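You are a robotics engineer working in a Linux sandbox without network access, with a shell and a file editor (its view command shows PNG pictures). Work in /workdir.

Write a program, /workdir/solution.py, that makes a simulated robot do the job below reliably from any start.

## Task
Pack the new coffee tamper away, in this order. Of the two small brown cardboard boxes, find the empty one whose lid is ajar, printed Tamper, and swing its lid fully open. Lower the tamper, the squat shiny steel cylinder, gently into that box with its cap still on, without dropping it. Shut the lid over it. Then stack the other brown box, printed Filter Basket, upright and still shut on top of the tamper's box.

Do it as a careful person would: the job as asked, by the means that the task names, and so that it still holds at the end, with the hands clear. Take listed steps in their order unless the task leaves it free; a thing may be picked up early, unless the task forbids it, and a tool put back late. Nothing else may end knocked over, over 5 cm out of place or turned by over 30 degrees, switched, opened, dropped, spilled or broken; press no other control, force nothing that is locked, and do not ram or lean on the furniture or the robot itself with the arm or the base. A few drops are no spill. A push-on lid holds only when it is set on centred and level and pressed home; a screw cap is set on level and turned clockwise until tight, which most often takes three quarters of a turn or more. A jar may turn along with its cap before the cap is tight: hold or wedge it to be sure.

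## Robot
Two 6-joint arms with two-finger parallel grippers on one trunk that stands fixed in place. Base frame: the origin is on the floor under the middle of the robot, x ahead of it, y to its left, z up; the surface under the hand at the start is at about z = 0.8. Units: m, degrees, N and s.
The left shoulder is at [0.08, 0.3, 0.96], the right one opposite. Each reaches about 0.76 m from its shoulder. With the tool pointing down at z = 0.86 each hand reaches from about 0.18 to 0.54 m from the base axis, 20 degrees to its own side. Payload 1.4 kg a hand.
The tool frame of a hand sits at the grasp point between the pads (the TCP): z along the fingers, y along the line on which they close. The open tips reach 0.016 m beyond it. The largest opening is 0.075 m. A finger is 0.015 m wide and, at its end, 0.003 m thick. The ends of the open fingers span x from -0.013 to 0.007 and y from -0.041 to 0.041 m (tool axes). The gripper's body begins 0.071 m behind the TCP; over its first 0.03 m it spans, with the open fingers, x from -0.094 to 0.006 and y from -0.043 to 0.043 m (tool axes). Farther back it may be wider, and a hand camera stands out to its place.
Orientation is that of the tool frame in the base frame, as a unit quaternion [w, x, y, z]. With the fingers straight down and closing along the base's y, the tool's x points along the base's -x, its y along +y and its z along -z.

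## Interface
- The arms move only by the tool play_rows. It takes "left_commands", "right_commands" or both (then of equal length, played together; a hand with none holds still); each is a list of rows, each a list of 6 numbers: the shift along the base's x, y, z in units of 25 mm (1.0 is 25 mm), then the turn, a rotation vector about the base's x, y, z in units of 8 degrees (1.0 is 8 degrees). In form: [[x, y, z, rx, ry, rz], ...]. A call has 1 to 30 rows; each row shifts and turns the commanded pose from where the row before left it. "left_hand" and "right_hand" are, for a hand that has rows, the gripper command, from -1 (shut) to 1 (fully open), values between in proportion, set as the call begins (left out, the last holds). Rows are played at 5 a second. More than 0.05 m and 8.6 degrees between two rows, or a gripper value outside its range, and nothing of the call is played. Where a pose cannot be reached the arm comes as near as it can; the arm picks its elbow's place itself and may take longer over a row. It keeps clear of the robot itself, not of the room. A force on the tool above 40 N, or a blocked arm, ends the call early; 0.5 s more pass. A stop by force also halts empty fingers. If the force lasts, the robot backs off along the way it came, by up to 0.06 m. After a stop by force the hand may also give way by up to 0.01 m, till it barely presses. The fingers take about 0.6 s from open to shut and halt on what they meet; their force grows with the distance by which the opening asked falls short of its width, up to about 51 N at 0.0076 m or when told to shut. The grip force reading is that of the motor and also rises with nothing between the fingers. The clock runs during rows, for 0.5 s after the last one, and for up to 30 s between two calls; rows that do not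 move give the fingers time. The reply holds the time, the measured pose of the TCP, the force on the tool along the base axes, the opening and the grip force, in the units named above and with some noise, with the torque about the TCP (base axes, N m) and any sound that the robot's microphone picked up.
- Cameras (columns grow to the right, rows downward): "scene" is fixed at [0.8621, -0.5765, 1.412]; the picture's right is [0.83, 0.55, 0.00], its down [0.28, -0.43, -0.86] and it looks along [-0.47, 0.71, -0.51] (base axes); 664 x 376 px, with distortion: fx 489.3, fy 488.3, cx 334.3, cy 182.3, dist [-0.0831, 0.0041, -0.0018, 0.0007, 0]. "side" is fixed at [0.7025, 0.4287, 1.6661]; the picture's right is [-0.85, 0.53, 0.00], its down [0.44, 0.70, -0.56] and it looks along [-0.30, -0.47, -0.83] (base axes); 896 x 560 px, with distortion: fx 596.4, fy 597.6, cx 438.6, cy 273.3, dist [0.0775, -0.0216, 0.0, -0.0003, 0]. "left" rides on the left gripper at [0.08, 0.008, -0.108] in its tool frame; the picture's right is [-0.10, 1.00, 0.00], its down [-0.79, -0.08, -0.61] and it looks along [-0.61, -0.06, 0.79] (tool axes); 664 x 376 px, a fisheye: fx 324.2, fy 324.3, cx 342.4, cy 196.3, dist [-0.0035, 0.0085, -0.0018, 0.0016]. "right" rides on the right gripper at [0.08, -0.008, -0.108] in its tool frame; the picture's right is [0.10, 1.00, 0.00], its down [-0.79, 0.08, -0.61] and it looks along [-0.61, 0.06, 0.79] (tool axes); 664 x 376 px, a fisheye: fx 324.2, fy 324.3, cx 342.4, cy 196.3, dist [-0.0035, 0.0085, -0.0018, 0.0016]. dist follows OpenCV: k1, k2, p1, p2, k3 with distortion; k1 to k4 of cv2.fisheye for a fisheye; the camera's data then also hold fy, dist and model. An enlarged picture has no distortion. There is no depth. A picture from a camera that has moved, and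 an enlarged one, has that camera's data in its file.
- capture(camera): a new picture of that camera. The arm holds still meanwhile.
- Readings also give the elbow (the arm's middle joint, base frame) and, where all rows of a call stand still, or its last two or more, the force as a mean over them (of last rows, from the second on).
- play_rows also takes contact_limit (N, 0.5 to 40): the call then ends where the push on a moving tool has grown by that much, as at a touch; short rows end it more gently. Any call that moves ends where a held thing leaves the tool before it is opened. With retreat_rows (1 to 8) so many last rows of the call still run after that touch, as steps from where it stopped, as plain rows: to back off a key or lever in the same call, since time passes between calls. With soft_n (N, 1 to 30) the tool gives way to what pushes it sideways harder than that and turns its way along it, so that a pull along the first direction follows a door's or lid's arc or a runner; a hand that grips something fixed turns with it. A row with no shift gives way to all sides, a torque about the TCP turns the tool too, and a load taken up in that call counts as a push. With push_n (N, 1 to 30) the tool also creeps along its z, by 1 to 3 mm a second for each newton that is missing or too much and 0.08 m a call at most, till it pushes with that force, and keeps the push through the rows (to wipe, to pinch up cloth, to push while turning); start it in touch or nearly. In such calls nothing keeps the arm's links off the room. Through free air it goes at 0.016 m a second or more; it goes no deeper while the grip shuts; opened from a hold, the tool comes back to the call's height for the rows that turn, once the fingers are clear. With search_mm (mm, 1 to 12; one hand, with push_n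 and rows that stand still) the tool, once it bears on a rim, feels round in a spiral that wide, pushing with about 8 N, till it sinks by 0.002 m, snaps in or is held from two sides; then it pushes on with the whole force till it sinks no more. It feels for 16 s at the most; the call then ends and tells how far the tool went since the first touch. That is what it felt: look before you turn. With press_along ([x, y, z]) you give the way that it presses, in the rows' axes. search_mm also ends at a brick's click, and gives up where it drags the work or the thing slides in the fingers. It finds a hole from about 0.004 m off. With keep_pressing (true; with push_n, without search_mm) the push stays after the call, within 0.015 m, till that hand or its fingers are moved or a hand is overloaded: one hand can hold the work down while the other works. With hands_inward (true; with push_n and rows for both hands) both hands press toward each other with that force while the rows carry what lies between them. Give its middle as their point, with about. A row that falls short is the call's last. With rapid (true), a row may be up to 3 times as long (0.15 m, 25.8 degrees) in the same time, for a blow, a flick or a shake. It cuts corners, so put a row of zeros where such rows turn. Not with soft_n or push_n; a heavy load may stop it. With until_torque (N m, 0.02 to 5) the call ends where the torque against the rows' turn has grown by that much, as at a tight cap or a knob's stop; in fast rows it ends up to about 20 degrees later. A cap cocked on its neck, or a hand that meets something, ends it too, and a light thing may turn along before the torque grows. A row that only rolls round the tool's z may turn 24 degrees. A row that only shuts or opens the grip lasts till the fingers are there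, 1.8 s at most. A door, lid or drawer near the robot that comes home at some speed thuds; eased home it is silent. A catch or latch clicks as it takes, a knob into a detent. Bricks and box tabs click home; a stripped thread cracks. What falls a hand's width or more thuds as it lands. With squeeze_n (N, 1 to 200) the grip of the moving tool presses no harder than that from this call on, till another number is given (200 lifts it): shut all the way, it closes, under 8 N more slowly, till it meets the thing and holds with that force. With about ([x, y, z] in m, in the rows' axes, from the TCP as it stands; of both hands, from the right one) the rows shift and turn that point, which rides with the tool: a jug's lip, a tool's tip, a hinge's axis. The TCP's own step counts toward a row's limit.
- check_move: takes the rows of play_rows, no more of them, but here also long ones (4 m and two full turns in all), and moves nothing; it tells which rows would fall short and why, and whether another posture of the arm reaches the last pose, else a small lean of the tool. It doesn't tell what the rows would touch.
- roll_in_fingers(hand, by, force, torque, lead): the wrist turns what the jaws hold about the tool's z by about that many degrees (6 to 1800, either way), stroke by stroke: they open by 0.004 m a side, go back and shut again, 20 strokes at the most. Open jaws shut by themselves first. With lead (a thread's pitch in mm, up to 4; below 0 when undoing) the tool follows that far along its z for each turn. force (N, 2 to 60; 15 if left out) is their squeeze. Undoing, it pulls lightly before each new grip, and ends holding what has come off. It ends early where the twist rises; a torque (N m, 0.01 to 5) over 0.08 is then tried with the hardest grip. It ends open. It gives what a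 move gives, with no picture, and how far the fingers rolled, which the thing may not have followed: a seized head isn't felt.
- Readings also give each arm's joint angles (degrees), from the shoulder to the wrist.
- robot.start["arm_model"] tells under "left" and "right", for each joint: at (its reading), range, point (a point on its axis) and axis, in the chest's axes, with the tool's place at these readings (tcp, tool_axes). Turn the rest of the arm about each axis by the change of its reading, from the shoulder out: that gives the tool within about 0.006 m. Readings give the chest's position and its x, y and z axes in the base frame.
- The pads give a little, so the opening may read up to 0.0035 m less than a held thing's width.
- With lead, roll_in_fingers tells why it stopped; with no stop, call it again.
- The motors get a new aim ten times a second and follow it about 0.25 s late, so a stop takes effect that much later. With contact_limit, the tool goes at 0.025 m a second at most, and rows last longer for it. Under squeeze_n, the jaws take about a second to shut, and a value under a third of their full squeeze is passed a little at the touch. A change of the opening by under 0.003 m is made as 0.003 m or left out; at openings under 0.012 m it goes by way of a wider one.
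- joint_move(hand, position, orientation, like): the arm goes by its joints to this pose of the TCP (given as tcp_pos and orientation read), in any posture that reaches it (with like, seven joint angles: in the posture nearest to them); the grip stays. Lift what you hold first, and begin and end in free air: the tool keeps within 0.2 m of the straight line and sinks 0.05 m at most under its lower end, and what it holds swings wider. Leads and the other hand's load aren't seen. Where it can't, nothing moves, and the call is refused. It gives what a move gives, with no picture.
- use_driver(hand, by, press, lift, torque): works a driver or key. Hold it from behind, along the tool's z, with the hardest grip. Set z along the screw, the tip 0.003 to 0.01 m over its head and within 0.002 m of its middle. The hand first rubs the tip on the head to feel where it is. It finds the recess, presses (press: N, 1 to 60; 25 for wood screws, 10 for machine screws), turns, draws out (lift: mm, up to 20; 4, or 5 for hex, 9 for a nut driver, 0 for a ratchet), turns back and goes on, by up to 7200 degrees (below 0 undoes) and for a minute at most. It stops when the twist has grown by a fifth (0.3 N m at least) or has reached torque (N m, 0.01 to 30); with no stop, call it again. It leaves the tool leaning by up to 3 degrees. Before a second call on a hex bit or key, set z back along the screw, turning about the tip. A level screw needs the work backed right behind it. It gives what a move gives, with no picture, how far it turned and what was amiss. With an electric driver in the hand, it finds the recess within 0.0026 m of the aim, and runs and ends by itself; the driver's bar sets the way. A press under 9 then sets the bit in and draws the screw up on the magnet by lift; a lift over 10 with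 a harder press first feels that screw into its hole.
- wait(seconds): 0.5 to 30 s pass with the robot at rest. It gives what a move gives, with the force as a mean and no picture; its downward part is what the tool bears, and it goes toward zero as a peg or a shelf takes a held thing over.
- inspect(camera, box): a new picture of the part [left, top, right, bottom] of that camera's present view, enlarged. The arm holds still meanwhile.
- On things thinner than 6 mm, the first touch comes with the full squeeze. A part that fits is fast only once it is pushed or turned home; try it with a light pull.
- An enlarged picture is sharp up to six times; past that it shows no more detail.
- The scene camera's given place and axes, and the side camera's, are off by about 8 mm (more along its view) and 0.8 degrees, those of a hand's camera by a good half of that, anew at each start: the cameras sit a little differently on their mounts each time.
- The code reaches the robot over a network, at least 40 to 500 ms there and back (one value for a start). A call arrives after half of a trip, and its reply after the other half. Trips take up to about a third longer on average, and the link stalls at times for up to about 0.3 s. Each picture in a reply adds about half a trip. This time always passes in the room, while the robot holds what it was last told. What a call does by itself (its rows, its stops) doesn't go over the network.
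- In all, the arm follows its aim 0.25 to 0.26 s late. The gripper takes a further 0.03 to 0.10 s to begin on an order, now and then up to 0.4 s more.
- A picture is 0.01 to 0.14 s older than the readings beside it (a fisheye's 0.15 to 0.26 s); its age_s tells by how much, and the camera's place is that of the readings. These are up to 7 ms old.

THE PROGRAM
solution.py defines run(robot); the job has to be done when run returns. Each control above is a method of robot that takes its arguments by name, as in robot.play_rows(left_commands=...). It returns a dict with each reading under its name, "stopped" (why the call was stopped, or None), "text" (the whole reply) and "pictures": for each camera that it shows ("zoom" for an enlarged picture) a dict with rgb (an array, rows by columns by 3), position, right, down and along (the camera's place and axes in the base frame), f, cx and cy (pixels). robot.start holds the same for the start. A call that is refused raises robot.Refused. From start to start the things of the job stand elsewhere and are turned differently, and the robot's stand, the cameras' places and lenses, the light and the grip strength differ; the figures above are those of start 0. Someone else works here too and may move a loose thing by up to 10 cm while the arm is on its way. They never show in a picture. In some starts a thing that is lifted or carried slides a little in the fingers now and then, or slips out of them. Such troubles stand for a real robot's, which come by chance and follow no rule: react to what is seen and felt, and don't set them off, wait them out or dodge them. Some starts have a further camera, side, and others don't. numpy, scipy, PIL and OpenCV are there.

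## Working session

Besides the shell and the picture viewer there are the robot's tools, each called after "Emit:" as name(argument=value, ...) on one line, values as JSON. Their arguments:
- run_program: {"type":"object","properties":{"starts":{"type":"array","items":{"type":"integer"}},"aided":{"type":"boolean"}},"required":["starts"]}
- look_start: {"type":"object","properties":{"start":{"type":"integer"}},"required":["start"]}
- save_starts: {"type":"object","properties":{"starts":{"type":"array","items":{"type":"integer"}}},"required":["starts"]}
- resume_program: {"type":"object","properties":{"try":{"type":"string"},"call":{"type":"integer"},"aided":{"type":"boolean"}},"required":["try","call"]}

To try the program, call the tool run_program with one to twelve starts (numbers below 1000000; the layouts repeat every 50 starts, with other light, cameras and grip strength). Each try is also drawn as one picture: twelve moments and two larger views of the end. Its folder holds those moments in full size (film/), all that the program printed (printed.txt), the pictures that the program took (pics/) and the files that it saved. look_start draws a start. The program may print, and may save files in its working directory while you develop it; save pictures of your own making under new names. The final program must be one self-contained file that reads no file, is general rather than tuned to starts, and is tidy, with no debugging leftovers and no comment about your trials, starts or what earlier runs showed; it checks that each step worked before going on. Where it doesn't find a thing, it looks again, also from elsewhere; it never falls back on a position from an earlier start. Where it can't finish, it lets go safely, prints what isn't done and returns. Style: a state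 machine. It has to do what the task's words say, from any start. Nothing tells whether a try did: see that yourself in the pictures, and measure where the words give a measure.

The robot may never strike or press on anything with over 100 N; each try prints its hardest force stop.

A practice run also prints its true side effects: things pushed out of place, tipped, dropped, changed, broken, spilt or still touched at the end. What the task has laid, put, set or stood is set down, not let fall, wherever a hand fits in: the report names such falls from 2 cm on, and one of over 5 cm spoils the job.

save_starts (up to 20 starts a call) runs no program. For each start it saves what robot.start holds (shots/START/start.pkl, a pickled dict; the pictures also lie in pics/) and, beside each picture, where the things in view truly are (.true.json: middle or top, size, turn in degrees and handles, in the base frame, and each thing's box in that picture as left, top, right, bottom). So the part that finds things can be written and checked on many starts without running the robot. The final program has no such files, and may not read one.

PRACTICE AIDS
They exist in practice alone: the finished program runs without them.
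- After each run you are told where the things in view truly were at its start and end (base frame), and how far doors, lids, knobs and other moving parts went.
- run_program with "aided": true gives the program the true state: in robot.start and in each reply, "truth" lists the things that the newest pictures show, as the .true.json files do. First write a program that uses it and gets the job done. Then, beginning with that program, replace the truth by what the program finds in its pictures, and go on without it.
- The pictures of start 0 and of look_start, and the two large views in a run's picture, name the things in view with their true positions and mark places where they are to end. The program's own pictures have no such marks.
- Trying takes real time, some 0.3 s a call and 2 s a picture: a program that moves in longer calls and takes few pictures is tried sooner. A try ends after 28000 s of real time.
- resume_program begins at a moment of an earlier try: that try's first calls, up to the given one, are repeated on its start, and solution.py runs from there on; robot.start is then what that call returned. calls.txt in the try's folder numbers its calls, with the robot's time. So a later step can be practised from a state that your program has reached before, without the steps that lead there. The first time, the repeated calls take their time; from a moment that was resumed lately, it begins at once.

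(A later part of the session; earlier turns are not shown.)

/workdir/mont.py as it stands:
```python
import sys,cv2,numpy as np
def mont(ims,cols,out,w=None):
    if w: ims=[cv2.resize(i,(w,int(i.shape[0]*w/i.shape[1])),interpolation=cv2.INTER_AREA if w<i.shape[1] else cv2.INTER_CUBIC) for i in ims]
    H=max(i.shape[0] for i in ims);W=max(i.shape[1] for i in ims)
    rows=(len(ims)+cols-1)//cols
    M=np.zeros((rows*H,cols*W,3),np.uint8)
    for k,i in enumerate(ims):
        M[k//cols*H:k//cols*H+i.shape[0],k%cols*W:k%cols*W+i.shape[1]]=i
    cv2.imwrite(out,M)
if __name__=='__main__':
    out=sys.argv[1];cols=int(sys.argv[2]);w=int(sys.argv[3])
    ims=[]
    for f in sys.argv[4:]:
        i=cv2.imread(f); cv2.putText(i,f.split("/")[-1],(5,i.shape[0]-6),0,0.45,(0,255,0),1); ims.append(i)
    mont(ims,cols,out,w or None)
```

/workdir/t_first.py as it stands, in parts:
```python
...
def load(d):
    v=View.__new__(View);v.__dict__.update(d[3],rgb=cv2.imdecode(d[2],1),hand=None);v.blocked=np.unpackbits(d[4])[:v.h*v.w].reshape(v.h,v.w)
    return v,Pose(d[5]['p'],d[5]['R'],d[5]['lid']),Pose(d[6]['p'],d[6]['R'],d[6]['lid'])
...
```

```bash
cd /workdir && cat src/arm.py src/head.py
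```

```text
# ---------------------------------------------------------------- the hand's shape (tool axes, metres)

MAX_OPENING = 0.075
TIP = np.array([-0.001, 0.0, 0.016])
FINGER_OUTLINE = np.array([[-43.4, 1.9, -27.0], [-7.8, 0.4, 15.7], [5.5, 0.2, 16.0], [5.5, 3.0, 16.1],
                           [6.2, 7.4, -11.6], [7.0, 23.7, -52.9]]) / 1000
FINGER_SECTIONS = np.array([[16, -7.8, 5.5, 3.0], [-11.6, -31, 6.2, 11.0], [-27, -44, 6.5, 15.5],
                            [-53, -85, 7, 24], [-68, -94, 7, 25]]) / 1000     # z, least x, most x, thickness
HAND_BLOCKS = [block_points([-0.094, -0.045, -0.092], [0.006, 0.045, -0.068], 4),
               block_points([-0.072, -0.028, -0.19], [-0.016, 0.028, -0.092]),
               np.linspace([-0.015, 0, -0.12], [0.07, 0, -0.12], 6),
               block_points([0.068, -0.018, -0.132], [0.095, 0.018, -0.104])]    # body, wrist, stalk, camera
LINK_RADIUS = 0.045


def finger_points(opening, side, heights):
    """Points round one finger at the given tool z."""
    low, high, thick = (np.interp(-heights, -FINGER_SECTIONS[:, 0], FINGER_SECTIONS[:, i]) for i in (1, 2, 3))
    return np.array([[x, side * (opening / 2 + y), z] for z, a, b, t in zip(heights, low, high, thick)
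                     for x in np.linspace(a, b, 2 + int((b - a) / 0.015)) for y in (0, t)])


@lru_cache(16)
def finger_part(opening, side, part):
    """Points on one of a finger's two convex parts, the first being its end."""
    ends = FINGER_SECTIONS[[0, 2, 3], 0]
    return finger_points(opening, side, np.linspace(ends[part], ends[part + 1], 10))


@lru_cache(64)
def hand_shape(opening):
    """Points on the hand, and the room that each needs."""
    heights = np.r_[0.016:-0.03:-0.007, -0.04:-0.07:-0.014]
    fingers = np.vstack([finger_points(opening, side, heights) for side in (1, -1)])
    rest = np.vstack(HAND_BLOCKS)
    return np.vstack([fingers, rest]), np.r_[np.where(fingers[:, 2] > -0.03, -0.002, 0.002), np.full(len(rest), 0.008)]


def pointing(heading, tilt):
    """Tool orientation leaning from straight down toward a heading, the fingers closing across it."""
    return about_z(heading) @ rotvec([0, -tilt, 0]) @ np.diag([-1.0, 1, -1])


def drawn_back(pose, by):
    """The tool pose drawn back along the fingers and a little upward."""
    p, R = pose
    return p + min(0.3 * by, 0.01) * UP - by * R[:, 2], R


def raised(pose, by):
    return pose[0] + by * UP, pose[1]


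def eased(rows):
    """Fractions of a way, in steps that grow and shrink gently."""
    steps = np.r_[0.3, 0.7, np.ones(rows - 2), 0.7, 0.3] if rows > 2 else np.ones(rows)
    return np.cumsum(steps) / steps.sum()


def straight(start, end, speed):
    """One pose a row along the line between two poses; speed in metres a second."""
    shift, turn = end[0] - start[0], turn_between(start[1], end[1])
    rows = math.ceil(max(np.linalg.norm(shift) / (0.2 * speed), np.linalg.norm(turn) / 0.09, 0.5))
    return [(start[0] + s * shift, rotvec(s * turn) @ start[1]) for s in eased(rows)]


def paced(path):
    """Joint angles, one set a row, along a path: slower where a joint would start, turn or stop too briskly."""
    steps = abs(np.diff(path, axis=0)).max(1)
    from_end = np.minimum(np.cumsum(steps), np.cumsum(steps[::-1])[::-1]) - steps / 2
    times = np.r_[0, np.cumsum(np.maximum(steps / np.minimum(0.025 + 0.35 * from_end, 0.11), 1))]
    rows = np.linspace(0, times[-1], 1 + math.ceil(times[-1] - 0.2))[1:]
    return np.array([np.interp(rows, times, joint) for joint in path.T]).T


# ---------------------------------------------------------------- arms

class Setback(Exception):
    """A step did not go as it should."""


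class Kinematics:
    """Forward and inverse kinematics from the robot's own arm model."""

    def __init__(self, model, chest):
        used = [i for i, axis in enumerate(model["axis"]) if np.linalg.norm(axis) > 0.5]
        self.rest = np.radians(model["at"])[used]
        self.limits = np.radians(model["range"])[used].T
        self.points = np.array(model["point"])[used] + chest
        self.axes = unit(np.array(model["axis"])[used])
        self.tcp = np.array(model["tcp"]) + chest
        self.tool = Rot.from_matrix(np.array(model["tool_axes"]).T).as_matrix()
        P, A = self.points, self.axes
        wrist = P[5] + A[5] * ((P[4] - P[5]) @ A[5])
        self.base = P[0]
        self.wrist = (wrist - self.tcp) @ self.tool
        self.shoulder = np.hypot(*(P[1] - P[0])[:2]), P[1, 2]
        self.links = [np.linalg.norm(d) for d in (P[2] - P[1], P[3] - P[2], wrist - P[3])]
        self.zero = self._angles(self.tcp, self.tool)[0]
        self.signs = np.array([np.sign((self._angles(*self.forward(self.rest + 0.05 * e)[:2])[0] - self.zero) @ e)
                               for e in np.eye(6)])

    def forward(self, q):
        """Tool position and orientation, and a point on each joint's axis with its direction."""
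        R, t, points, axes = np.eye(3), np.zeros(3), [], []
        for axis, point, angle in zip(self.axes, self.points, q - self.rest):
            points.append(R @ point + t)
            axes.append(R @ axis)
            turn = rotvec(axis * angle)
            t, R = t + R @ (point - turn @ point), R @ turn
        return R @ self.tcp + t, R @ self.tool, np.array(points), np.array(axes)

    def _angles(self, p, R):
        upper, fore, drop = self.links
        x, y, z = p + R @ self.wrist - [self.base[0], self.base[1], self.shoulder[1]]
        heading = math.atan2(y, x)
        out = np.array([math.cos(heading), math.sin(heading), 0])
        across = np.array([-out[1], out[0], 0])
        pitch = math.atan2(R[2, 2], R[:, 2] @ out)
        r, z = math.hypot(x, y) - self.shoulder[0] - drop * math.cos(pitch), z - drop * math.sin(pitch)
        spare = upper + fore - math.hypot(r, z)
        span = upper + fore - max(spare, 0.003)
        bend = math.acos(max((span ** 2 - upper ** 2 - fore ** 2) / (2 * upper * fore), -1))
        lift = math.atan2(z, r) + math.atan2(fore * math.sin(bend), upper + fore * math.cos(bend))
        swing = math.asin(min(max(R[:, 2] @ across, -1), 1))
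        roll = math.atan2(R[:, 0] @ across, R[:, 1] @ across)
        return np.array([heading, lift, bend, wrap(pitch - lift + bend), swing, roll]), spare

    def spare(self, p, R):
        """How much farther the arm could stretch."""
        return self._angles(p, R)[1]

    def inverse(self, p, R):
        """The nearest joint angles, and the room left to the limits (radians; below 0 is out of reach)."""
        angles, spare = self._angles(p, R)
        q = self.rest + self.signs * wrap(angles - self.zero)
        room = min((q - self.limits[0]).min(), (self.limits[1] - q).min(), (spare - 0.003) * 10)
        return np.clip(q, self.limits[0] + 0.02, self.limits[1] - 0.02), room


class Arm:
    """One arm with its hand and camera. Its commands make up for the joints' give and friction."""

    STIFFNESS = np.array([80.0, 80, 80, 10, 10, 10])
    FRICTION = np.radians([0.2, 0.14, 0.28, 0.27, 0.23, 0.23])
    FRICTION_PER_METRE = np.radians([0, 1.1, 0, 0, 0, 0])      # of reach: the shoulder bears the arm's weight
    SCATTER = np.radians([0.07, 0.08, 0.16, 0.16, 0.12, 0.1])

    def __init__(self, robot, side, readings):
        self.robot, self.side, self.readings = robot, side, readings
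        self.kin = Kinematics(readings["arm_model"][side], np.array(readings["chest position"]))
        self.mount, self.mount_support, self.last_look = np.zeros(6), 0.0, None
        self.load, self.drag, self.target = 0.0, np.zeros(6), self.pose
        self.outward = np.sign(self.kin.base[1])
        self.rest = self.lookout(0.6, 0.21, 0.99, 25)
        self.neighbour = drawn_back(self.rest, 0.06)[0] * [1, -1, 1]      # the middle of the other hand at its rest

    def lookout(self, heading, distance, z, tilt):
        """A tool pose high over the table; the heading counts away from the other arm, the tilt is in degrees."""
        R = about_z(heading * self.outward)
        return np.r_[(self.kin.base + distance * R[:, 0])[:2], z], R @ pointing(0, np.radians(tilt))

    def aside(self):
        """The present tool pose, swung away from the middle of the table and drawn in if it is far out."""
        p, R = self.pose
        heading = 0.25 * self.outward
        place = self.kin.base + min(self.distance_to(p), 0.48) * about_z(heading)[:, 0]
        return np.r_[place[:2], p[2]], about_z(heading - self.heading_to(p)) @ R

    @property
    def resting(self):
        return np.linalg.norm(self.pose[0] - self.rest[0]) < 0.03

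    @property
    def pose(self):
        orientation = np.roll(self.readings[f"{self.side}_orientation"], -1)
        return np.array(self.readings[f"{self.side}_tcp_pos"]), Rot.from_quat(orientation).as_matrix()

    @property
    def opening(self):
        return self.readings[f"{self.side}_opening"]

    @property
    def lag(self):
        """From where the tool is to where it was sent."""
        return self.target[0] - self.pose[0]

    def heading_to(self, point):
        return math.atan2(point[1] - self.kin.base[1], point[0] - self.kin.base[0])

    def distance_to(self, point):
        return np.linalg.norm((point - self.kin.base)[..., :2], axis=-1)

    def joints(self, pose):
        return self.kin.forward(self.kin.inverse(*pose)[0])[2]

    def shape(self, pose, opening):
        """Points on the hand and along the forearm at this pose, and the room that each needs."""
        points, room = hand_shape(round(opening, 3))
        joints = self.joints(pose)
        links = np.vstack([np.linspace(joints[2], joints[3], 6), joints[4]])
        return np.vstack([pose[0] + points @ pose[1].T, links]), np.r_[room, np.full(len(links), LINK_RADIUS)]

    # ---- moving

    def attainable(self, pose):
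        """The pose, leaned outward by some degrees if need be: an arm that is quite stretched drops."""
        across = about_z(self.heading_to(pose[0]))[:, 1]
        for lean in np.radians(np.arange(0, 8, 0.25)):
            R = rotvec(-lean * across) @ pose[1]
            if self.kin.spare(pose[0], R) > 0.007:
                break
        return pose[0], R

    def _command(self, q):
        """The pose to command so that the joints come to rest at q."""
        p, _, points, axes = self.kin.forward(q)
        torque = (axes * np.cross(p - points, self.load * UP)).sum(1)
        friction = self.FRICTION + self.distance_to(p) * self.FRICTION_PER_METRE
        q = np.clip(q + torque / self.STIFFNESS + self.drag * friction, *self.kin.limits)
        return self.kin.forward(q)[:2]

    def play(self, poses, start=None, load=None, opening=None, hold=1, **options):
        """Goes through the poses, one a row, taking up or giving off a load (N) in the first six."""
        poses = [self.attainable(pose) for pose in poses]
        path = np.array([self.kin.inverse(*pose)[0] for pose in [start or self.pose, *poses]])
        (p0, R0), before, rows = self._command(path[0]), path[0], []
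        loads = [self.load, self.load if load is None else load]
        for count, q in enumerate(paced(path)):
            self.load = np.interp(count, [-1, 5], loads)
            self.drag = np.clip(self.drag + (q - before) / 0.0015, -1, 1)
            p, R = self._command(q)
            row = np.r_[(p - p0) / 0.025, np.degrees(turn_between(R0, R)) / 8]
            parts = 1 + int(max(np.linalg.norm(row[:3]) / 1.9, np.linalg.norm(row[3:]) / 1.05))
            rows += [(row / parts).tolist()] * parts
            p0, R0, before, self.target = p, R, q, poses[-1]
        if opening is not None:
            options[f"{self.side}_hand"] = float(np.clip(2 * opening / MAX_OPENING - 1, -1, 1))
        size = 30 - max(hold, 1)
        for first in range(0, len(rows) or 1, size):
            commands = rows[first:first + size] + [[0.0] * 6] * hold
            reply = self.robot.play_rows(**{f"{self.side}_commands": commands}, **options)
            self.readings.update(reply)
            if reply["stopped"]:
                self.load, self.drag, self.target = 0.0, np.zeros(6), self.pose
                raise Setback(f"the {self.side} arm {reply['stopped']}")

    def line(self, pose, speed=0.08, **options):
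        self.play(straight(self.pose, pose, speed), **options)

    def trim(self):
        """A small step toward the target by as few joints as will do, as each joint that moves adds scatter."""
        target, q = self.target, self.kin.inverse(*self.pose)[0]
        p, _, points, axes = self.kin.forward(q)
        J, steps = np.cross(axes, p - points).T, []
        for used in itertools.product((0, 1), repeat=6):
            if 1 <= sum(used) <= 3:
                damped = np.vstack([J * used, 0.05 * np.eye(6)])
                step = used * np.linalg.lstsq(damped, np.r_[self.lag, np.zeros(6)], rcond=None)[0]
                scatter = used * self.SCATTER * np.where(step * self.drag < 0, 1.5, 1) + 0.2 * abs(step)
                miss = np.sum((J @ step - self.lag) ** 2) + np.sum((J * scatter) ** 2)
                steps.append((miss + np.sum((0.1 * step) ** 2), step))
        self.play([self.kin.forward(q + 0.85 * min(steps, key=lambda s: s[0])[1])[:2]], hold=2)
        self.target = target

    def reach(self, pose, speed, tolerance):
        """Goes to the pose and takes up what the joints leave of the way, till the tolerance's length of it is 1."""
        pose = self.attainable(pose)
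        if np.linalg.norm(pose[0] - self.pose[0]) > 0.005 or np.linalg.norm(turn_between(self.pose[1], pose[1])) > 0.02:
            self.line(pose, speed)
        self.target, stalls = pose, 0
        for _ in range(6):
            lag = self.lag
            if np.linalg.norm(lag @ tolerance) < 1:
                break
            if stalls > 2 or np.linalg.norm(lag) > 0.022:
                self.relax()
                raise Setback(f"something is in the way of the {self.side} hand")
            self.trim()
            left = self.lag @ unit(lag)
            stalls = stalls + 1 + (left > 0.006) if left > max(0.7 * np.linalg.norm(lag), 0.0025) else 0

    def touch_down(self, most):
        """Sinks in short steps, by this much at the most, and tells whether something bears the tool."""
        for _ in range(round(most / 0.0025)):
            z = self.pose[0][2]
            self.play(straight(self.target, raised(self.target, -0.0025), 0.006), start=self.target, hold=2)
            if z - self.pose[0][2] < 0.001 and self.lag[2] < -0.0045:
                return True
        return False

    def relax(self, load=None):
        """Stops pressing on whatever keeps the tool from its target."""
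        self.play([(self.target[0] - s * self.lag, self.target[1]) for s in eased(4)], start=self.target, load=load)

    def swing(self, pose, speed):
        """Poses from here to a pose along which every joint turns evenly, so all are within reach."""
        q0, q1 = self.kin.inverse(*self.pose)[0], self.kin.inverse(*pose)[0]
        rows = max(np.linalg.norm(pose[0] - self.pose[0]) / (0.2 * speed), abs(q1 - q0).max() / (0.7 * speed), 1)
        return [self.kin.forward(q0 + s * (q1 - q0))[:2] for s in np.r_[0, eased(math.ceil(rows))]]

    def set_fingers(self, opening, force=200):
        self.play([], opening=opening, hold=7 if opening == 0 else 4, squeeze_n=force)

    # ---- seeing

    def picture(self):
        return self.robot.capture(camera=self.side)["pictures"][self.side]

    def look(self):
        p, R = self.pose
        view = View(self.picture(), self.mount, p)
        for side in (1, -1):
            for top, bottom in zip(FINGER_SECTIONS[:, 0], FINGER_SECTIONS[1:, 0]):
                view.block(p + finger_points(self.opening, side, np.linspace(top, bottom, 3)) @ R.T)
        view.block(p + block_points([-0.094, -0.07, -0.075], [0.007, 0.07, -0.064], 6) @ R.T)
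        self.last_look = view, Pose(p, R)
        return view

    def would_show(self, thing, tool, held):
        """The share of a thing's outline that the camera would show at a tool pose, past the held points."""
        (view, then), tool, pose = self.last_look, Pose(*tool), thing.pose.upright()
        P, _, _, visible = thing.model.outline(pose.local(tool.at(then.local(view.p))), pose.lid)
        return view.without([then.at(held)]).shows(view.pixels(then.at(tool.local(pose.at(P[visible]))))).mean()

    def mask(self, view):
        """Marks what this arm hides in another camera's view."""
        (p, R), joints = self.pose, self.joints(self.pose)
        ball = 0.05 * unit(block_points([-1] * 3, [1] * 3, 4))
        for a, b in zip(joints, joints[1:]):
            view.block(np.vstack([a + ball, b + ball]))
        fingers = [finger_points(self.opening, side, FINGER_SECTIONS[:, 0]) for side in (1, -1)]
        for part in HAND_BLOCKS + fingers:
            view.block(p + part @ R.T, round(0.015 * view.scale(p)))

    def calibrate(self):
        """Finds how the camera really sits on the hand from the open fingers' outline."""
        parts = [segment(*(FINGER_OUTLINE[i:i + 2] + [0, self.opening / 2, 0]) * [1, side, 1], STEP, 0.001, 0.003)
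                 for side in (1, -1) for i in range(len(FINGER_OUTLINE) - 1)]
        pic, (p, R) = self.picture(), self.pose
        P, T, kind = map(np.concatenate, zip(*parts))
        P, T, feat = p + P @ R.T, T @ R.T, features(pic["rgb"], 0.8)
        sigma = np.array([0.003, 0.003, 0.006, 0.004, 0.004, 0.005])
        results = [(self.mount_support, self.mount)]
        for shift in block_points([-0.008, -0.008, -0.02], [0.008, 0.008, 0.02], 5):
            x = np.r_[shift, 0, 0, 0]
            for reach in (8, 5, 3, 2):
                uv, n = View(pic, x).normals(P, T)
                offset, strength = find_edges(feat, uv, n, reach, kind)
                A = np.array([((View(pic, x + 1e-5 * e).pixels(P) - uv) * n).sum(1) / 1e-5 for e in np.eye(6)]).T
                trust, dx = strength / (strength + 0.05), np.zeros(6)
                for _ in range(5):
                    w = 2 * trust / (1 + ((offset - A @ dx) / (0.25 * reach)) ** 2)
                    H = A.T @ (w[:, None] * A) + np.diag(sigma ** -2)
                    dx = np.linalg.solve(H, A.T @ (w * offset) - x / sigma ** 2)
                x = x + dx
            results.append((w.mean() / 2, x))
        self.mount_support, self.mount = max(results, key=lambda r: r[0])
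"""Packs a coffee tamper into its box, shuts the box, and stacks the filter basket's box on top.

The things are found by fitting models of their edges to the pictures: first those of the fixed cameras, then, close
by, those of the camera on the hand that works on them, so that the arm's own errors drop out. A finger swings the lid
round its hinge. What can't be brought to the box in one grasp is first stood on a free place nearer by. Job is the
state machine; a step that fails its check leads back to a new survey of the table.
"""
import copy
import itertools
import math
from contextlib import suppress
from enum import Enum, auto
from functools import cached_property, lru_cache, partial

import cv2
import numpy as np
from scipy.spatial.transform import Rotation as Rot

TABLE_Z = 0.80
UP = np.array([0.0, 0.0, 1.0])
CELL = 0.005
GRID = np.stack(np.meshgrid(np.arange(0.15, 0.95, CELL), np.arange(-0.6, 0.6, CELL), TABLE_Z, indexing="ij"),
                -1)[:, :, 0]      # points all over the table top
WORK_AREA = (abs(GRID[..., 0] - 0.56) < 0.32) & (abs(GRID[..., 1]) < 0.46)


def unit(v):
    v = np.asarray(v, float)
    return v / np.linalg.norm(v, axis=-1, keepdims=True)


def rotvec(v):
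    return cv2.Rodrigues(np.asarray(v, float))[0]


def about_z(angle):
    return rotvec(angle * UP)


def wrap(angle, period=2 * np.pi):
    return (angle + period / 2) % period - period / 2


def turn_between(R0, R1):
    return Rot.from_matrix(R1 @ R0.T).as_rotvec()


def block_points(low, high, count=3):
    return np.stack(np.meshgrid(*np.linspace(low, high, count).T), -1).reshape(-1, 3)


def disc(radius):
    return cv2.getStructuringElement(cv2.MORPH_ELLIPSE, (2 * radius + 1, 2 * radius + 1))
```

```bash
cd /workdir && cat src/dev.py t_under.py; ls runs/050_start780/pics | tail -6; cat mk.sh
```

```text
# ===== DEV
import pickle, io, contextlib, traceback, time
SCENE_ONLY = False
BREAK = None
if BREAK:
    def _broken(self, *a): raise Setback('forced')
    setattr(Job, BREAK, _broken); MOST_SETBACKS = 1
TN = {'tamper': 'coffee tamper'}
class Rec:
    def __init__(s, robot):
        s.r = robot; s.start = robot.start; s.Refused = robot.Refused; s.log = []; s.truth = {}; s.n = 0; s.npic = 0
        s.see(robot.start); s.state = {k: v for k, v in robot.start.items() if k != 'pictures'}
    def see(s, r):
        s.fresh = {t['name'] for t in r.get('truth', [])}
        for t in r.get('truth', []): s.truth[t['name']] = t
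    def __getattr__(s, name):
        def f(**k):
            r = getattr(s.r, name)(**k); s.see(r); s.n += 1
            s.state.update({a: b for a, b in r.items() if a != 'pictures'})
            s.log.append((name, k, {a: b for a, b in s.state.items() if a != 'arm_model'}, {c: {a: b for a, b in p.items() if a != 'rgb'} for c, p in r['pictures'].items()}))
            if name == 'play_rows':
                h = 'left' if 'left_commands' in k else 'right'
                extra = [l[:170] for l in r['text'].split('\n') if not l.startswith(('left_', 'right_', 'chest', 't:', 'truth', 'stops so')) and 'joints allow' not in l and l.strip()]
                a = JOB.arms[h == 'right']; lag = (a.target[0] - np.array(r[h + '_tcp_pos'])) * 1000
                print('    #%d t%.0f %s n%d' % (s.n, r['t'], h[0], len(k[h + '_commands'])), r[h + '_tcp_pos'], 'lag', lag.round(1), 'F', r[h + '_ft_force'], 'op', r[h + '_opening'], r[h + '_finger_force'], s.brief(), *(['!!', extra] if extra else []))
            return r
        return f
    def brief(s):
        T = s.truth
        if not T: return ''
        f = lambda n: '%s/%s' % ([round(x * 1000) for x in T[n]['centre']], T[n]['tilt']) if n in s.fresh else '-'
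        return '| B%s L%s %s' % (f('tamper box'), T.get('tamper box lid', {}).get('now'), f('basket box' if JOB.packed else 'coffee tamper'))
    def pose(s, name):
        t = s.truth.get(TN.get(name, name))
        if not t or t['name'] not in s.fresh: return None
        if name == 'tamper': return Pose(np.array(t['centre']) - [0, 0, .040])
        return Pose(np.array(t['centre']) - [0, 0, t['size'][2] / 2], about_z(np.radians(t['yaw'] + 90)), np.radians(s.truth.get(name + ' lid', {}).get('now', 0)))
def overlay(v, m, p, size=300, rad=0.085, text=''):
    c = v.pixels(p.at([0, 0, 0.055])); r = rad * v.scale(p.at([0, 0, 0.055])); S = size / 2 / r
    M = np.array([[S, 0, size / 2 - S * c[0]], [0, S, size / 2 - S * c[1]]])
    im = (255 * (v.rgb[:, :, ::-1] / 255.) ** 0.75).astype(np.uint8); im[v.blocked > 0] = im[v.blocked > 0] * 0.75 + np.array([50, 0, 0])
    im = cv2.warpAffine(im, M, (size, size), flags=cv2.INTER_LINEAR)
    P, T, k, vis = m.outline(p.local(v.p), p.lid)
    for u in v.pixels(p.at(P[vis])): cv2.circle(im, tuple((np.clip(u @ M[:, :2].T + M[:, 2], -999, 999) * 4).round().astype(int)), 4, (0, 255, 0), -1, cv2.LINE_AA, 2)
    cv2.putText(im, text + ' m%.2f s%.2f v%.2f' % (p.merit, p.support, p.seen), (3, 14), 0, 0.45, (255, 255, 255), 1)
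    return im
SHOTS = []; FITS = []; DEPTH = [0]
def desc(p):
    return '%s yaw %.1f tilt %s lid %.1f m%.2f s%.2f l%.2f v%.2f' % ((p.p * 1000).round(1), np.degrees(p.yaw), np.degrees(p.R[:2, 2]).round(1), np.degrees(p.lid), p.merit, p.support, p.lid_support, p.seen)
def traced(fn):
    def g(view, model, *a, **kw):
        DEPTH[0] += 1; pose = fn(view, model, *a, **kw); DEPTH[0] -= 1
        if not DEPTH[0]:
            name = next(t.name for t in JOB.table.things if t.model.height == model.height); tp = REC.pose(name)
            err = ' ERR %s y%.1f l%.1f' % (((pose.upright().p - tp.p) * 1000).round(1), np.degrees(wrap(pose.yaw - tp.yaw, np.pi / 2)) * (name != 'tamper'), np.degrees(pose.lid - tp.lid)) if tp else ''
            print('  f%d #%d %s %s' % (len(SHOTS), REC.n, fn.__name__[:3], name), desc(pose) + err)
            SHOTS.append(overlay(view, model, pose, text='f%d' % len(SHOTS)))
            FITS.append(dict(n=REC.n, name=name, fn=fn.__name__, p=pose.p, R=pose.R, lid=pose.lid, merit=pose.merit, cam=(view.p, view.R), blocked=np.packbits(view.blocked), shape=view.blocked.shape, truth=dict(REC.truth)))
        return pose
    return g
fit = traced(fit); recognise = traced(recognise); fit_lid = traced(fit_lid)
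def stated(name):
    fn = getattr(Job, name)
    def g(self):
        print('==', name.upper(), '#%d' % REC.n); return fn(self)
    setattr(Job, name, g)
for _s in State:
    if _s is not State.DONE: stated(_s.name.lower())
_oh = Job.overhang
def _overhang(self):
    d = _oh(self); print('  overhang', None if d is None else (d * 1000).round(1), REC.brief())
    return d
Job.overhang = _overhang
_mp = MovePlanner.plan
def _plan(self, *a):
    m = _mp(self, *a)
    print('  plan', m and (m.arm.side, round(np.degrees(m.way[1])), m.way[2], round(np.degrees(m.heading)), 'cost %.1f' % m.cost, m.place and m.place.p.round(3).tolist(), 'turn', round(np.degrees(m.turn)))); return m
MovePlanner.plan = _plan
_bw = MovePlanner.by_way_of_table
def _by(self, *a):
    pickle.dump((self.table.empty[0], self.table.clutter, self.table.free_places()), open('table_%03d.pkl' % REC.n, 'wb'))
    ms = list(_bw(self, *a)); best = {}
    for m in filter(None, ms): k = tuple(m.place.p[:2].round(2).tolist()); best[k] = round(min(best.get(k, 99), m.cost), 1)
    print('  spots', {k: float(v) for k, v in best.items()}); return ms
MovePlanner.by_way_of_table = _by
_ps = plan_stroke
def plan_stroke(*a):
    k = _ps(*a)
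    print('  plan', k and (k.arm.side, 'tilt %.0f' % np.degrees(np.arccos(-k.R[2, 2])), 'over %.0f' % np.degrees(k.overhang), k.opening)); return k
_pn = plan_nudge
def plan_nudge(*a):
    k = _pn(*a)
    print('  plan nudge', k and (k.arm.side, 'tilt %.0f' % np.degrees(np.arccos(-k.start[1][2, 2])), 'turn %.0f' % np.degrees(k.turn))); return k
def run(robot):
    global REC, JOB
    REC = Rec(robot); t0 = time.process_time()
    with open('out.txt', 'w') as f, contextlib.redirect_stdout(f):
        try:
            JOB = Job(REC); JOB.cameras = JOB.cameras[-1:] if SCENE_ONLY else JOB.cameras; JOB.run()
        except Exception: traceback.print_exc(file=f)
        print('cpu %.0f' % (time.process_time() - t0), 'mounts', [(a.mount * 1000).round(1).tolist() for a in JOB.arms])
    pickle.dump((REC.log, {k: v for k, v in robot.start.items() if k != 'pictures'}), open('log.pkl', 'wb'))
    pickle.dump(FITS, open('fits.pkl', 'wb'))
    for i, im in enumerate(SHOTS): cv2.imwrite('fit_%03d.jpg' % i, im)
exec(open('fitlib.py').read())
from devlib import overlay, loadpic
from mont import mont
BOX,BK=Box(.066,.068,.068,True),MODELS['basket box']
ims=[]
for d in sorted(glob.glob(sys.argv[1])):
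    log,st=pickle.load(open(d+'/log.pkl','rb'))
    L=list(fits(d))
    for j,(r,i,f,c,v,p) in enumerate(L):
        n=f['n']
        if not(f['name']=='tamper box' and c in('left','right') and n+1<len(log) and log[n][1].get('camera')=='scene' and log[n+1][0]=='inspect' and L[j-1][2]['name']=='basket box'):continue
        k=L[j-1][5];T=f['truth'];rel=np.array(T['basket box']['centre'])-T['tamper box']['centre'];yaw=T['tamper box']['yaw']
        def relof(b,k):
            dd=(k.at(0.033*UP)-b.at(0.034*UP))@b.R
            return about_z(b.yaw+wrap(np.radians(yaw)-b.yaw,np.pi/2))@dd
        side=[x[5] for x in L[:j] if x[2]['name']=='tamper box'][-1]
        under=Pose(k.p-side.R@(0.07*UP),side.R)
        vv=v.without([k.at(BK.hull())]);q=fit(vv,BOX,under,slack(0.007,0.0015,2,2,0))
        print(r,'true',(rel*1000).round(0),'hand err',(1000*(relof(q,k)-rel)).round(1),'s%.2f v%.2f'%(q.support,q.seen),end=' ')
        pic=log[n+1][3]['zoom']
        fn=[x for x in glob.glob(d+'/pics/*zoom.png') if abs(json.load(open(x[:-4]+'.json'))['cx']-pic['cx'])<0.01]
        fn=sorted(fn)[0 if len(fn)==1 else sum(1 for l in log[:n+1] if l[0]=='inspect' and abs(l[3]['zoom']['cx']-pic['cx'])<0.01)]
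        z=View(dict(pic,rgb=cv2.imread(fn)[:,:,::-1].copy()))
        k.hand=side.hand=np.array(log[n-1][2][c+'_tcp_pos'])
        b0=side.standing();k0=Pose(b0.p+0.07*UP,k.upright().R)
        W=slack(0.015,0.012,3,5,0)
        kz=fit(z,BK,k0,W);bz=fit(z.without([kz.at(BK.hull())]),BOX,Pose(kz.p-0.07*UP,b0.R),slack(0.007,0.0015,1.5,4,0))
        print('scene err',(1000*(relof(bz,kz)-rel)).round(1),'s%.2f %.2f v%.2f'%(kz.support,bz.support,bz.seen))
        ims+=[overlay(vv,[(BOX,q)],320,0.08,r),overlay(z,[(BOX,bz),(BK,kz)],320,0.11,r)]
mont(ims,6,'v/m.png')
104_scene.json
104_scene.png
105_side.json
105_side.png
106_left.json
106_left.png
cat src/head.py src/vision.py src/arm.py src/plan.py src/job.py > solution.py
[ "$1" = final ] || cat src/dev.py >> solution.py
python3 -c "import ast;ast.parse(open('solution.py').read())"
```

```bash
cd /workdir && ls runs/050_start780/pics | tail -8; python3 mont.py v/m.png 3 640 runs/050_start780/pics/104_scene.png runs/050_start780/pics/105_side.png runs/050_start780/pics/106_left.png; grep -n "#7[0-9] \|#8[0-9] \|#9[0-5] \|==\|SET_ASIDE" runs/049_start780/out.txt | cut -c1-260 | sed -n 1,70p
```

```text
104_scene.json
104_scene.png
105_side.json
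105_side.png
106_left.json
106_left.png
1:== PREPARE #0
6:== SURVEY #6
14:== OPEN_LID #12
39:== PICK #35
57:== RECOVER #49
62:== SURVEY #53
66:== PICK #58
80:    #70 t134 l n3 [0.6911, 0.0554, 0.9176] lag [-0.7 -0.6 -0. ] F [7.2, -3.0, -0.6] op 0.0751 0.1 | B[439, 4, 834]/0 L150.0 [701, 58, 845]/180
81:  f25 #71 fit tamper [706.9  50.1 834.8] yaw -0.3 tilt [-5.6  1.1] lid 0.0 m0.77 s0.77 l0.50 v0.84 ERR [-2.3 -6.3 28.6] y-0.0 l0.0
82:    #72 t136 l n6 [0.6891, 0.0534, 0.9013] lag [ 0.7  1.8 -1.1] F [-0.4, 0.2, 1.5] op 0.0751 0.1 | B[439, 4, 834]/0 L150.0 [701, 58, 845]/180
83:    #73 t138 l n3 [0.6896, 0.0546, 0.9003] lag [0.  0.2 1. ] F [-3.7, 1.5, 2.1] op 0.0751 0.0 | B[439, 4, 834]/0 L150.0 [701, 58, 845]/180
84:  f26 #74 fit tamper [702.4  48.8 832.6] yaw -0.3 tilt [-4.3  0.4] lid 0.0 m0.74 s0.74 l0.50 v1.00 ERR [-3.8 -8.7 26.8] y-0.0 l0.0
85:    #75 t140 l n2 [0.6879, 0.0532, 0.8969] lag [ 0.4 -0.5  1.5] F [-6.5, 3.2, 1.1] op 0.0751 0.0 | B[439, 4, 834]/0 L150.0 [701, 58, 845]/180
86:  f27 #76 fit tamper [702.4  47.4 832.5] yaw -0.3 tilt [-4.1  0.3] lid -0.0 m0.74 s0.74 l0.50 v1.00 ERR [ -3.2 -10.3  26.6] y-0.0 l-0.0
87:    #77 t142 l n7 [0.6884, 0.0522, 0.8982] lag [-0.1  0.5  0.2] F [-2.5, 2.1, 1.1] op 0.0481 58.2 | B[439, 4, 834]/0 L150.0 [701, 58, 845]/179
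88:  f28 #78 fit tamper [702.3  47.3 832.7] yaw -0.4 tilt [-4.2  1.8] lid 0.0 m0.77 s0.77 l0.50 v0.86 ERR [-3.6 -8.7 26.7] y-0.0 l0.0
89:== SET_ASIDE #78
90:    #79 t150 l n30 [0.3464, -0.1146, 0.9368] lag [ -2.2   2.1 -40.3] F [-0.9, 2.2, -4.0] op 0.0481 57.6 | B[439, 4, 834]/0 L150.0 [361, -102, 881]/176
91:    #80 t152 l n5 [0.3428, -0.1111, 0.8963] lag [ 1.4 -1.4  0.2] F [-0.9, 1.2, -0.8] op 0.0481 57.8 | B[439, 4, 834]/0 L150.0 [358, -98, 842]/176 !! ['stopped in row 5 (left hand): the arm was blocked; the commanded pose is now the measured one']
92:SET_ASIDE: the left arm stopped in row 5 (left hand): the arm was blocked; the commanded pose is now the measured one
93:== RECOVER #80
94:    #81 t157 l n17 [0.3388, -0.1029, 0.9652] lag [ 4.  -8.2 21.3] F [0.5, -0.8, -2.3] op 0.0481 58.1 | B[439, 4, 834]/0 L150.0 [350, -88, 911]/172 !! ['stopped in row 17 (left hand): the arm was blocked; the commanded pose is now the measured one']
96:== RECOVER #81
97:    #82 t160 l n10 [0.3519, -0.1183, 1.0119] lag [-13.1  15.4 -24.9] F [-0.3, 0.9, -9.7] op 0.0481 58.0 | B[439, 4, 834]/0 L150.0 [365, -108, 954]/178
98:    #83 t166 l n30 [0.5376, 0.3821, 1.0158] lag [-12.4  36.6  -3.9] F [5.0, 0.6, -4.0] op 0.0481 57.8 | B[439, 4, 834]/0 L150.0 [549, 378, 962]/179
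99:    #84 t168 l n5 [0.5263, 0.4198, 1.0159] lag [-1.1 -1.1 -4. ] F [3.7, 1.3, -5.8] op 0.0481 58.2 | B[439, 4, 834]/0 L150.0 [538, 415, 962]/179
100:  f29 #85 fit tamper [538.5 423.8 949.8] yaw 35.1 tilt [-3.7 -1.3] lid 0.0 m0.73 s0.73 l0.50 v0.87 ERR [-3.8  7.3 27.1] y0.0 l0.0
101:== SURVEY #85
102:  f30 #87 rec tamper box [435.8  -1.1 797.5] yaw -29.7 tilt [0.  0.3] lid 151.0 m0.75 s0.78 l0.70 v1.00 ERR [-3.1 -4.8 -2.5] y-0.7 l1.0
103:  f31 #88 rec basket box [664.1 339.3 793.3] yaw 62.9 tilt [0.4 0.3] lid 0.0 m0.83 s0.90 l0.50 v1.00 ERR [-1.5 -6.5 -6.7] y-0.1 l0.0
106:== SET_ASIDE #89
107:    #90 t178 l n30 [0.3861, -0.085, 0.9561] lag [-41.2 -28.5 -59.3] F [0.0, 0.2, -2.9] op 0.0481 57.0 | B[438, 4, 834]/0 L150.0 [398, -73, 901]/175
108:    #91 t181 l n6 [0.3427, -0.1169, 0.8963] lag [2.2 3.4 0.5] F [-1.3, 0.6, -0.2] op 0.0481 58.3 | B[438, 4, 834]/0 L150.0 [357, -103, 843]/175 !! ['stopped in row 6 (left hand): the arm was blocked; the commanded pose is now the measured one']
109:SET_ASIDE: the left arm stopped in row 6 (left hand): the arm was blocked; the commanded pose is now the measured one
110:== RECOVER #91
111:    #92 t185 l n17 [0.3464, -0.1193, 0.9891] lag [-3.7  2.4 -2.2] F [0.9, 0.5, -8.3] op 0.0481 57.5 | B[438, 4, 834]/0 L150.0 [359, -106, 932]/176
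112:    #93 t192 l n30 [0.5382, 0.3822, 0.993] lag [-13.   36.5  -3.9] F [6.9, 0.8, -4.2] op 0.0481 58.3 | B[438, 4, 834]/0 L150.0 [547, 378, 940]/176
113:    #94 t194 l n5 [0.5263, 0.421, 0.9935] lag [-1.1 -2.3 -4.4] F [5.2, 0.7, -4.6] op 0.0481 57.8 | B[438, 4, 834]/0 L150.0 [535, 415, 940]/176
114:  f32 #95 fit tamper [535.3 424.  927. ] yaw 35.5 tilt [-1.3 -0.4] lid 0.0 m0.78 s0.78 l0.50 v0.87 ERR [-1.2  8.6 26.8] y0.0 l0.0
115:== SURVEY #95
120:== SET_ASIDE #99
130:== PICK #108
151:== LOWER_IN #124
217:== SHUT_LID #182
247:== PICK #209
261:== STACK #220
278:== LEAVE_SHUT #234
284:== CHECK #237
```

View /workdir/v/m.png

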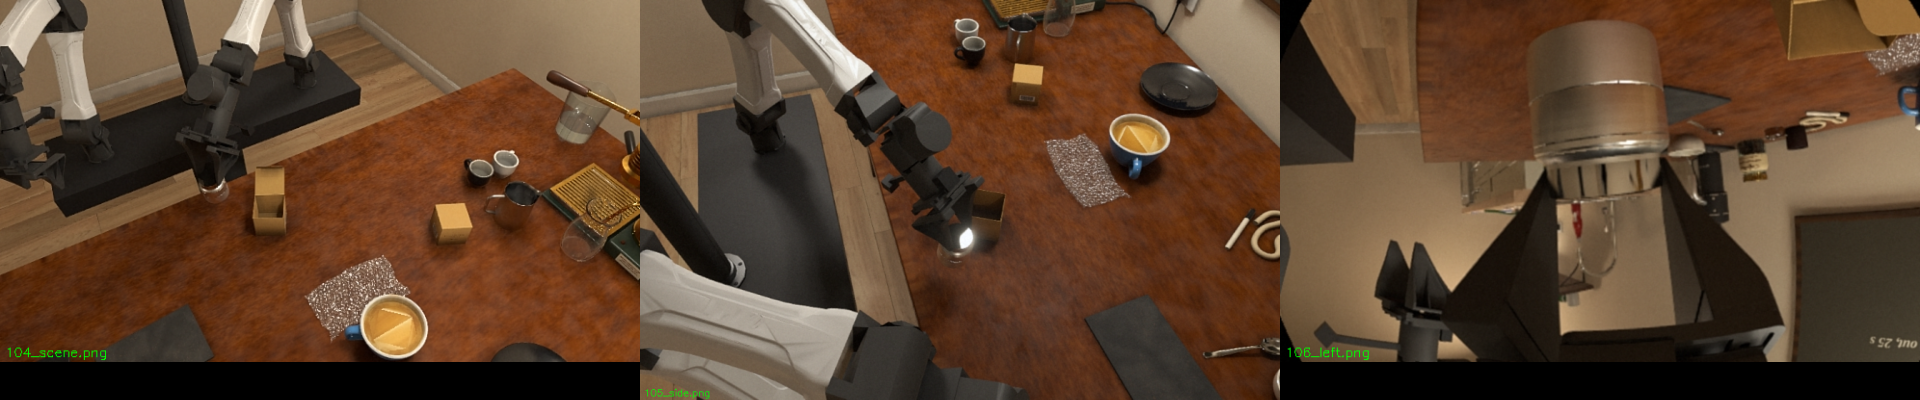

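```bash
cd /workdir && python3 - <<'E'
import pickle,numpy as np
log,st=pickle.load(open('runs/049_start780/log.pkl','rb'))
print(st['arm_model']['left']['range'])
for n in (79,80,81,82,83,90,91,92,93):
    name,k,s,p=log[n-1]
    print(n,name,s['left_joint angles'],s['left_tcp_pos'],s['left_orientation'],s['left_ft_force'],s['left_ft_torque'])
    if n in (80,81,82,91,92):
        print(np.round(np.array(k['left_commands']),2).tolist()); print(s['text'][:900] if n in(80,81) else '')
E
cat runs/049_start780/printed.txt | tail -20; grep -l "blocked" runs/*/out.txt runs/*/printed.txt 2>/dev/null
```

```text
[[-148.0, 173.0], [-88.0, 118.0], [0.0, 0.0], [2.0, 175.0], [-88.0, 88.0], [2.0, 178.0], [-118.0, 118.0]]
79 play_rows [55.9, 16.1, 0.0, 117.7, -16.2, 91.4, -0.7] [0.3464, -0.1146, 0.9368] [0.463, 0.4, 0.756, -0.231] [-0.9, 2.2, -4.0] [-0.08, -0.04, 0.06]
80 play_rows [56.0, 20.4, 0.0, 121.1, -22.1, 91.3, -0.4] [0.3428, -0.1111, 0.8963] [0.45, 0.402, 0.764, -0.226] [-0.9, 1.2, -0.8] [-0.01, 0.01, 0.02]
[[0.01, -0.01, -0.34, 0.0, 0.0, 0.0], [0.01, -0.01, -0.48, 0.0, 0.0, 0.0], [0.01, -0.01, -0.34, 0.0, 0.0, 0.0], [0.0, -0.0, -0.14, 0.0, 0.0, 0.0], [0.0, 0.0, 0.0, 0.0, 0.0, 0.0]]
t: 152.2
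left_tcp_pos: [0.3428, -0.1111, 0.8963]
left_orientation: [0.45, 0.402, 0.764, -0.226]
left_ft_force: [-0.9, 1.2, -0.8]
left_ft_torque: [-0.01, 0.01, 0.02]
left_opening: 0.0481
left_finger_force: 57.8
left_joint angles: [56.0, 20.4, 0.0, 121.1, -22.1, 91.3, -0.4]
left_elbow: [0.123, 0.207, 1.2069]
right_tcp_pos: [0.2323, -0.4179, 0.991]
right_orientation: [0.209, 0.288, 0.933, -0.064]
right_ft_force: [-0.1, -0.5, -0.4]
right_ft_torque: [0.02, 0.0, -0.01]
right_opening: 0.0751
right_finger_force: 0.0
right_joint angles: [-34.4, -28.0, 0.0, 124.0, 58.8, 89.9, -0.1]
right_elbow: [-0.0261, -0.2411, 1.193]
left joints allow a turn about the tool's z of: [120.0, -120.0]
chest position: [0.0001, -0.0001, 0.9599]
chest axes: [[1.0, 0.0, 0.0], [0.0, 1.0, 0.0], [0.0, 0.0, 1.0]]
stops so far: 1
stopped in row 5 (left hand): the arm was blocked; the commanded pose is now the measured one
81 play_rows [55.9, 12.3, 0.0, 110.6, 0.8, 91.5, -0.5] [0.3388, -0.1029, 0.9652] [0.422, 0.412, 0.78, -0.209] [0.5, -0.8, -2.3] [-0.2, -0.05, 0.02]
[[0.1, -0.14, 0.3, -0.16, -0.11, 0.0], [0.09, -0.14, 0.31, -0.16, -0.11, 0.0], [0.09, -0.13, 0.31, -0.16, -0.11, 0.0], [0.09, -0.13, 0.32, -0.16, -0.11, 0.0], [0.1, -0.15, 0.72, -0.23, -0.16, 0.0], [0.07, -0.1, 0.59, -0.16, -0.11, 0.0], [-0.01, 0.02, 0.37, -0.0, -0.0, -0.0], [-0.01, 0.02, 0.37, -0.0, -0.0, 0.0], [-0.01, 0.02, 0.37, -0.0, -0.0, 0.0], [-0.01, 0.02, 0.37, -0.0, -0.0, -0.0], [-0.01, 0.02, 0.37, -0.0, -0.0, 0.0], [-0.01, 0.02, 0.37, -0.0, -0.0, -0.0], [-0.01, 0.02, 0.37, -0.0, -0.0, 0.0], [-0.01, 0.02, 0.37, -0.0, -0.0, -0.0], [-0.01, 0.02, 0.26, -0.0, -0.0, -0.0], [-0.0, 0.01, 0.11, -0.0, -0.0, -0.0], [0.0, 0.0, 0.0, 0.0, 0.0, 0.0]]
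t: 156.9
left_tcp_pos: [0.3388, -0.1029, 0.9652]
left_orientation: [0.422, 0.412, 0.78, -0.209]
left_ft_force: [0.5, -0.8, -2.3]
left_ft_torque: [-0.2, -0.05, 0.02]
left_opening: 0.0481
left_finger_force: 58.1
left_joint angles: [55.9, 12.3, 0.0, 110.6, 0.8, 91.5, -0.5]
left_elbow: [0.1028, 0.237, 1.218]
right_tcp_pos: [0.2324, -0.4178, 0.991]
right_orientation: [0.209, 0.287, 0.933, -0.064]
right_ft_force: [0.1, 0.2, -0.3]
right_ft_torque: [0.02, -0.01, 0.0]
right_opening: 0.0751
right_finger_force: 0.1
right_joint angles: [-34.4, -28.0, 0.0, 124.0, 58.8, 89.9, -0.1]
right_elbow: [-0.0261, -0.2411, 1.193]
left joints allow a turn about the tool's z of: [120.0, -120.0]
chest position: [0.0001, -0.0001, 0.9599]
chest axes: [[1.0, 0.0, 0.0], [0.0, 1.0, 0.0], [0.0, 0.0, 1.0]]
stops so far: 2
stopped in row 17 (left hand): the arm was blocked; the commanded pose is now the measured one
82 play_rows [55.7, 11.1, 0.0, 106.2, -0.3, 91.7, -1.0] [0.3519, -0.1183, 1.0119] [0.47, 0.398, 0.754, -0.229] [-0.3, 0.9, -9.7] [-0.11, -0.13, 0.01]
[[0.09, -0.13, 0.29, -0.15, -0.11, 0.0], [0.08, -0.12, 0.3, -0.15, -0.11, 0.0], [0.08, -0.12, 0.3, -0.15, -0.11, 0.0], [0.08, -0.11, 0.31, -0.15, -0.11, 0.0], [0.07, -0.09, 0.68, -0.23, -0.15, 0.0], [0.06, -0.08, 0.52, -0.16, -0.11, 0.0], [-0.01, 0.02, 0.3, -0.0, -0.0, -0.0], [-0.01, 0.01, 0.21, -0.0, -0.0, 0.0], [-0.0, 0.01, 0.09, -0.0, -0.0, 0.0], [0.0, 0.0, 0.0, 0.0, 0.0, 0.0]]

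83 play_rows [-9.1, 5.4, 0.0, 111.9, -0.5, 91.6, -1.1] [0.5376, 0.3821, 1.0158] [0.52, -0.066, 0.849, 0.058] [5.0, 0.6, -4.0] [0.06, -0.02, -0.01]
90 play_rows [50.3, 14.9, 0.0, 111.9, -6.3, 91.8, -0.2] [0.3861, -0.085, 0.9561] [0.455, 0.364, 0.789, -0.197] [0.0, 0.2, -2.9] [-0.05, 0.0, 0.04]
91 play_rows [56.3, 21.4, 0.0, 117.9, -18.0, 91.3, 0.1] [0.3427, -0.1169, 0.8963] [0.436, 0.406, 0.771, -0.223] [-1.3, 0.6, -0.2] [0.05, 0.01, 0.01]
[[-0.65, -0.56, -0.51, 0.01, 0.01, -0.3], [-0.58, -0.47, -0.62, 0.01, 0.01, -0.26], [-0.34, -0.26, -0.58, 0.01, 0.01, -0.15], [-0.15, -0.11, -0.44, 0.01, 0.0, -0.06], [0.0, -0.0, -0.2, 0.0, -0.0, 0.0], [0.0, 0.0, 0.0, 0.0, 0.0, 0.0]]

92 play_rows [56.2, 13.0, 0.0, 106.9, 0.1, 91.5, -0.3] [0.3464, -0.1193, 0.9891] [0.447, 0.405, 0.766, -0.224] [0.9, 0.5, -8.3] [-0.1, -0.08, -0.05]
[[0.1, -0.14, 0.3, -0.16, -0.11, 0.0], [0.09, -0.14, 0.31, -0.16, -0.11, 0.0], [0.09, -0.13, 0.31, -0.16, -0.11, 0.0], [0.09, -0.13, 0.31, -0.16, -0.11, 0.0], [0.1, -0.15, 0.72, -0.23, -0.16, 0.0], [0.07, -0.1, 0.59, -0.16, -0.11, 0.0], [-0.01, 0.02, 0.37, -0.0, -0.0, 0.0], [-0.01, 0.02, 0.37, -0.0, -0.0, 0.0], [-0.01, 0.02, 0.37, -0.0, -0.0, -0.0], [-0.01, 0.02, 0.37, -0.0, -0.0, -0.0], [-0.01, 0.02, 0.37, -0.0, -0.0, 0.0], [-0.01, 0.02, 0.37, -0.0, -0.0, 0.0], [-0.01, 0.02, 0.37, -0.0, -0.0, -0.0], [-0.01, 0.02, 0.37, -0.0, -0.0, 0.0], [-0.01, 0.02, 0.26, -0.0, -0.0, -0.0], [-0.0, 0.01, 0.11, -0.0, -0.0, 0.0], [0.0, 0.0, 0.0, 0.0, 0.0, 0.0]]

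93 play_rows [-9.3, 7.9, 0.0, 112.3, -0.5, 91.1, -0.4] [0.5382, 0.3822, 0.993] [0.5, -0.072, 0.862, 0.051] [6.9, 0.8, -4.2] [0.03, -0.01, -0.06]
runs/017_start1/out.txt
runs/017_start2/out.txt
runs/021_start119/out.txt
runs/021_start148/out.txt
runs/049_start780/out.txt
runs/022_start148/printed.txt
runs/037_start433/printed.txt
runs/038_start433/printed.txt
```

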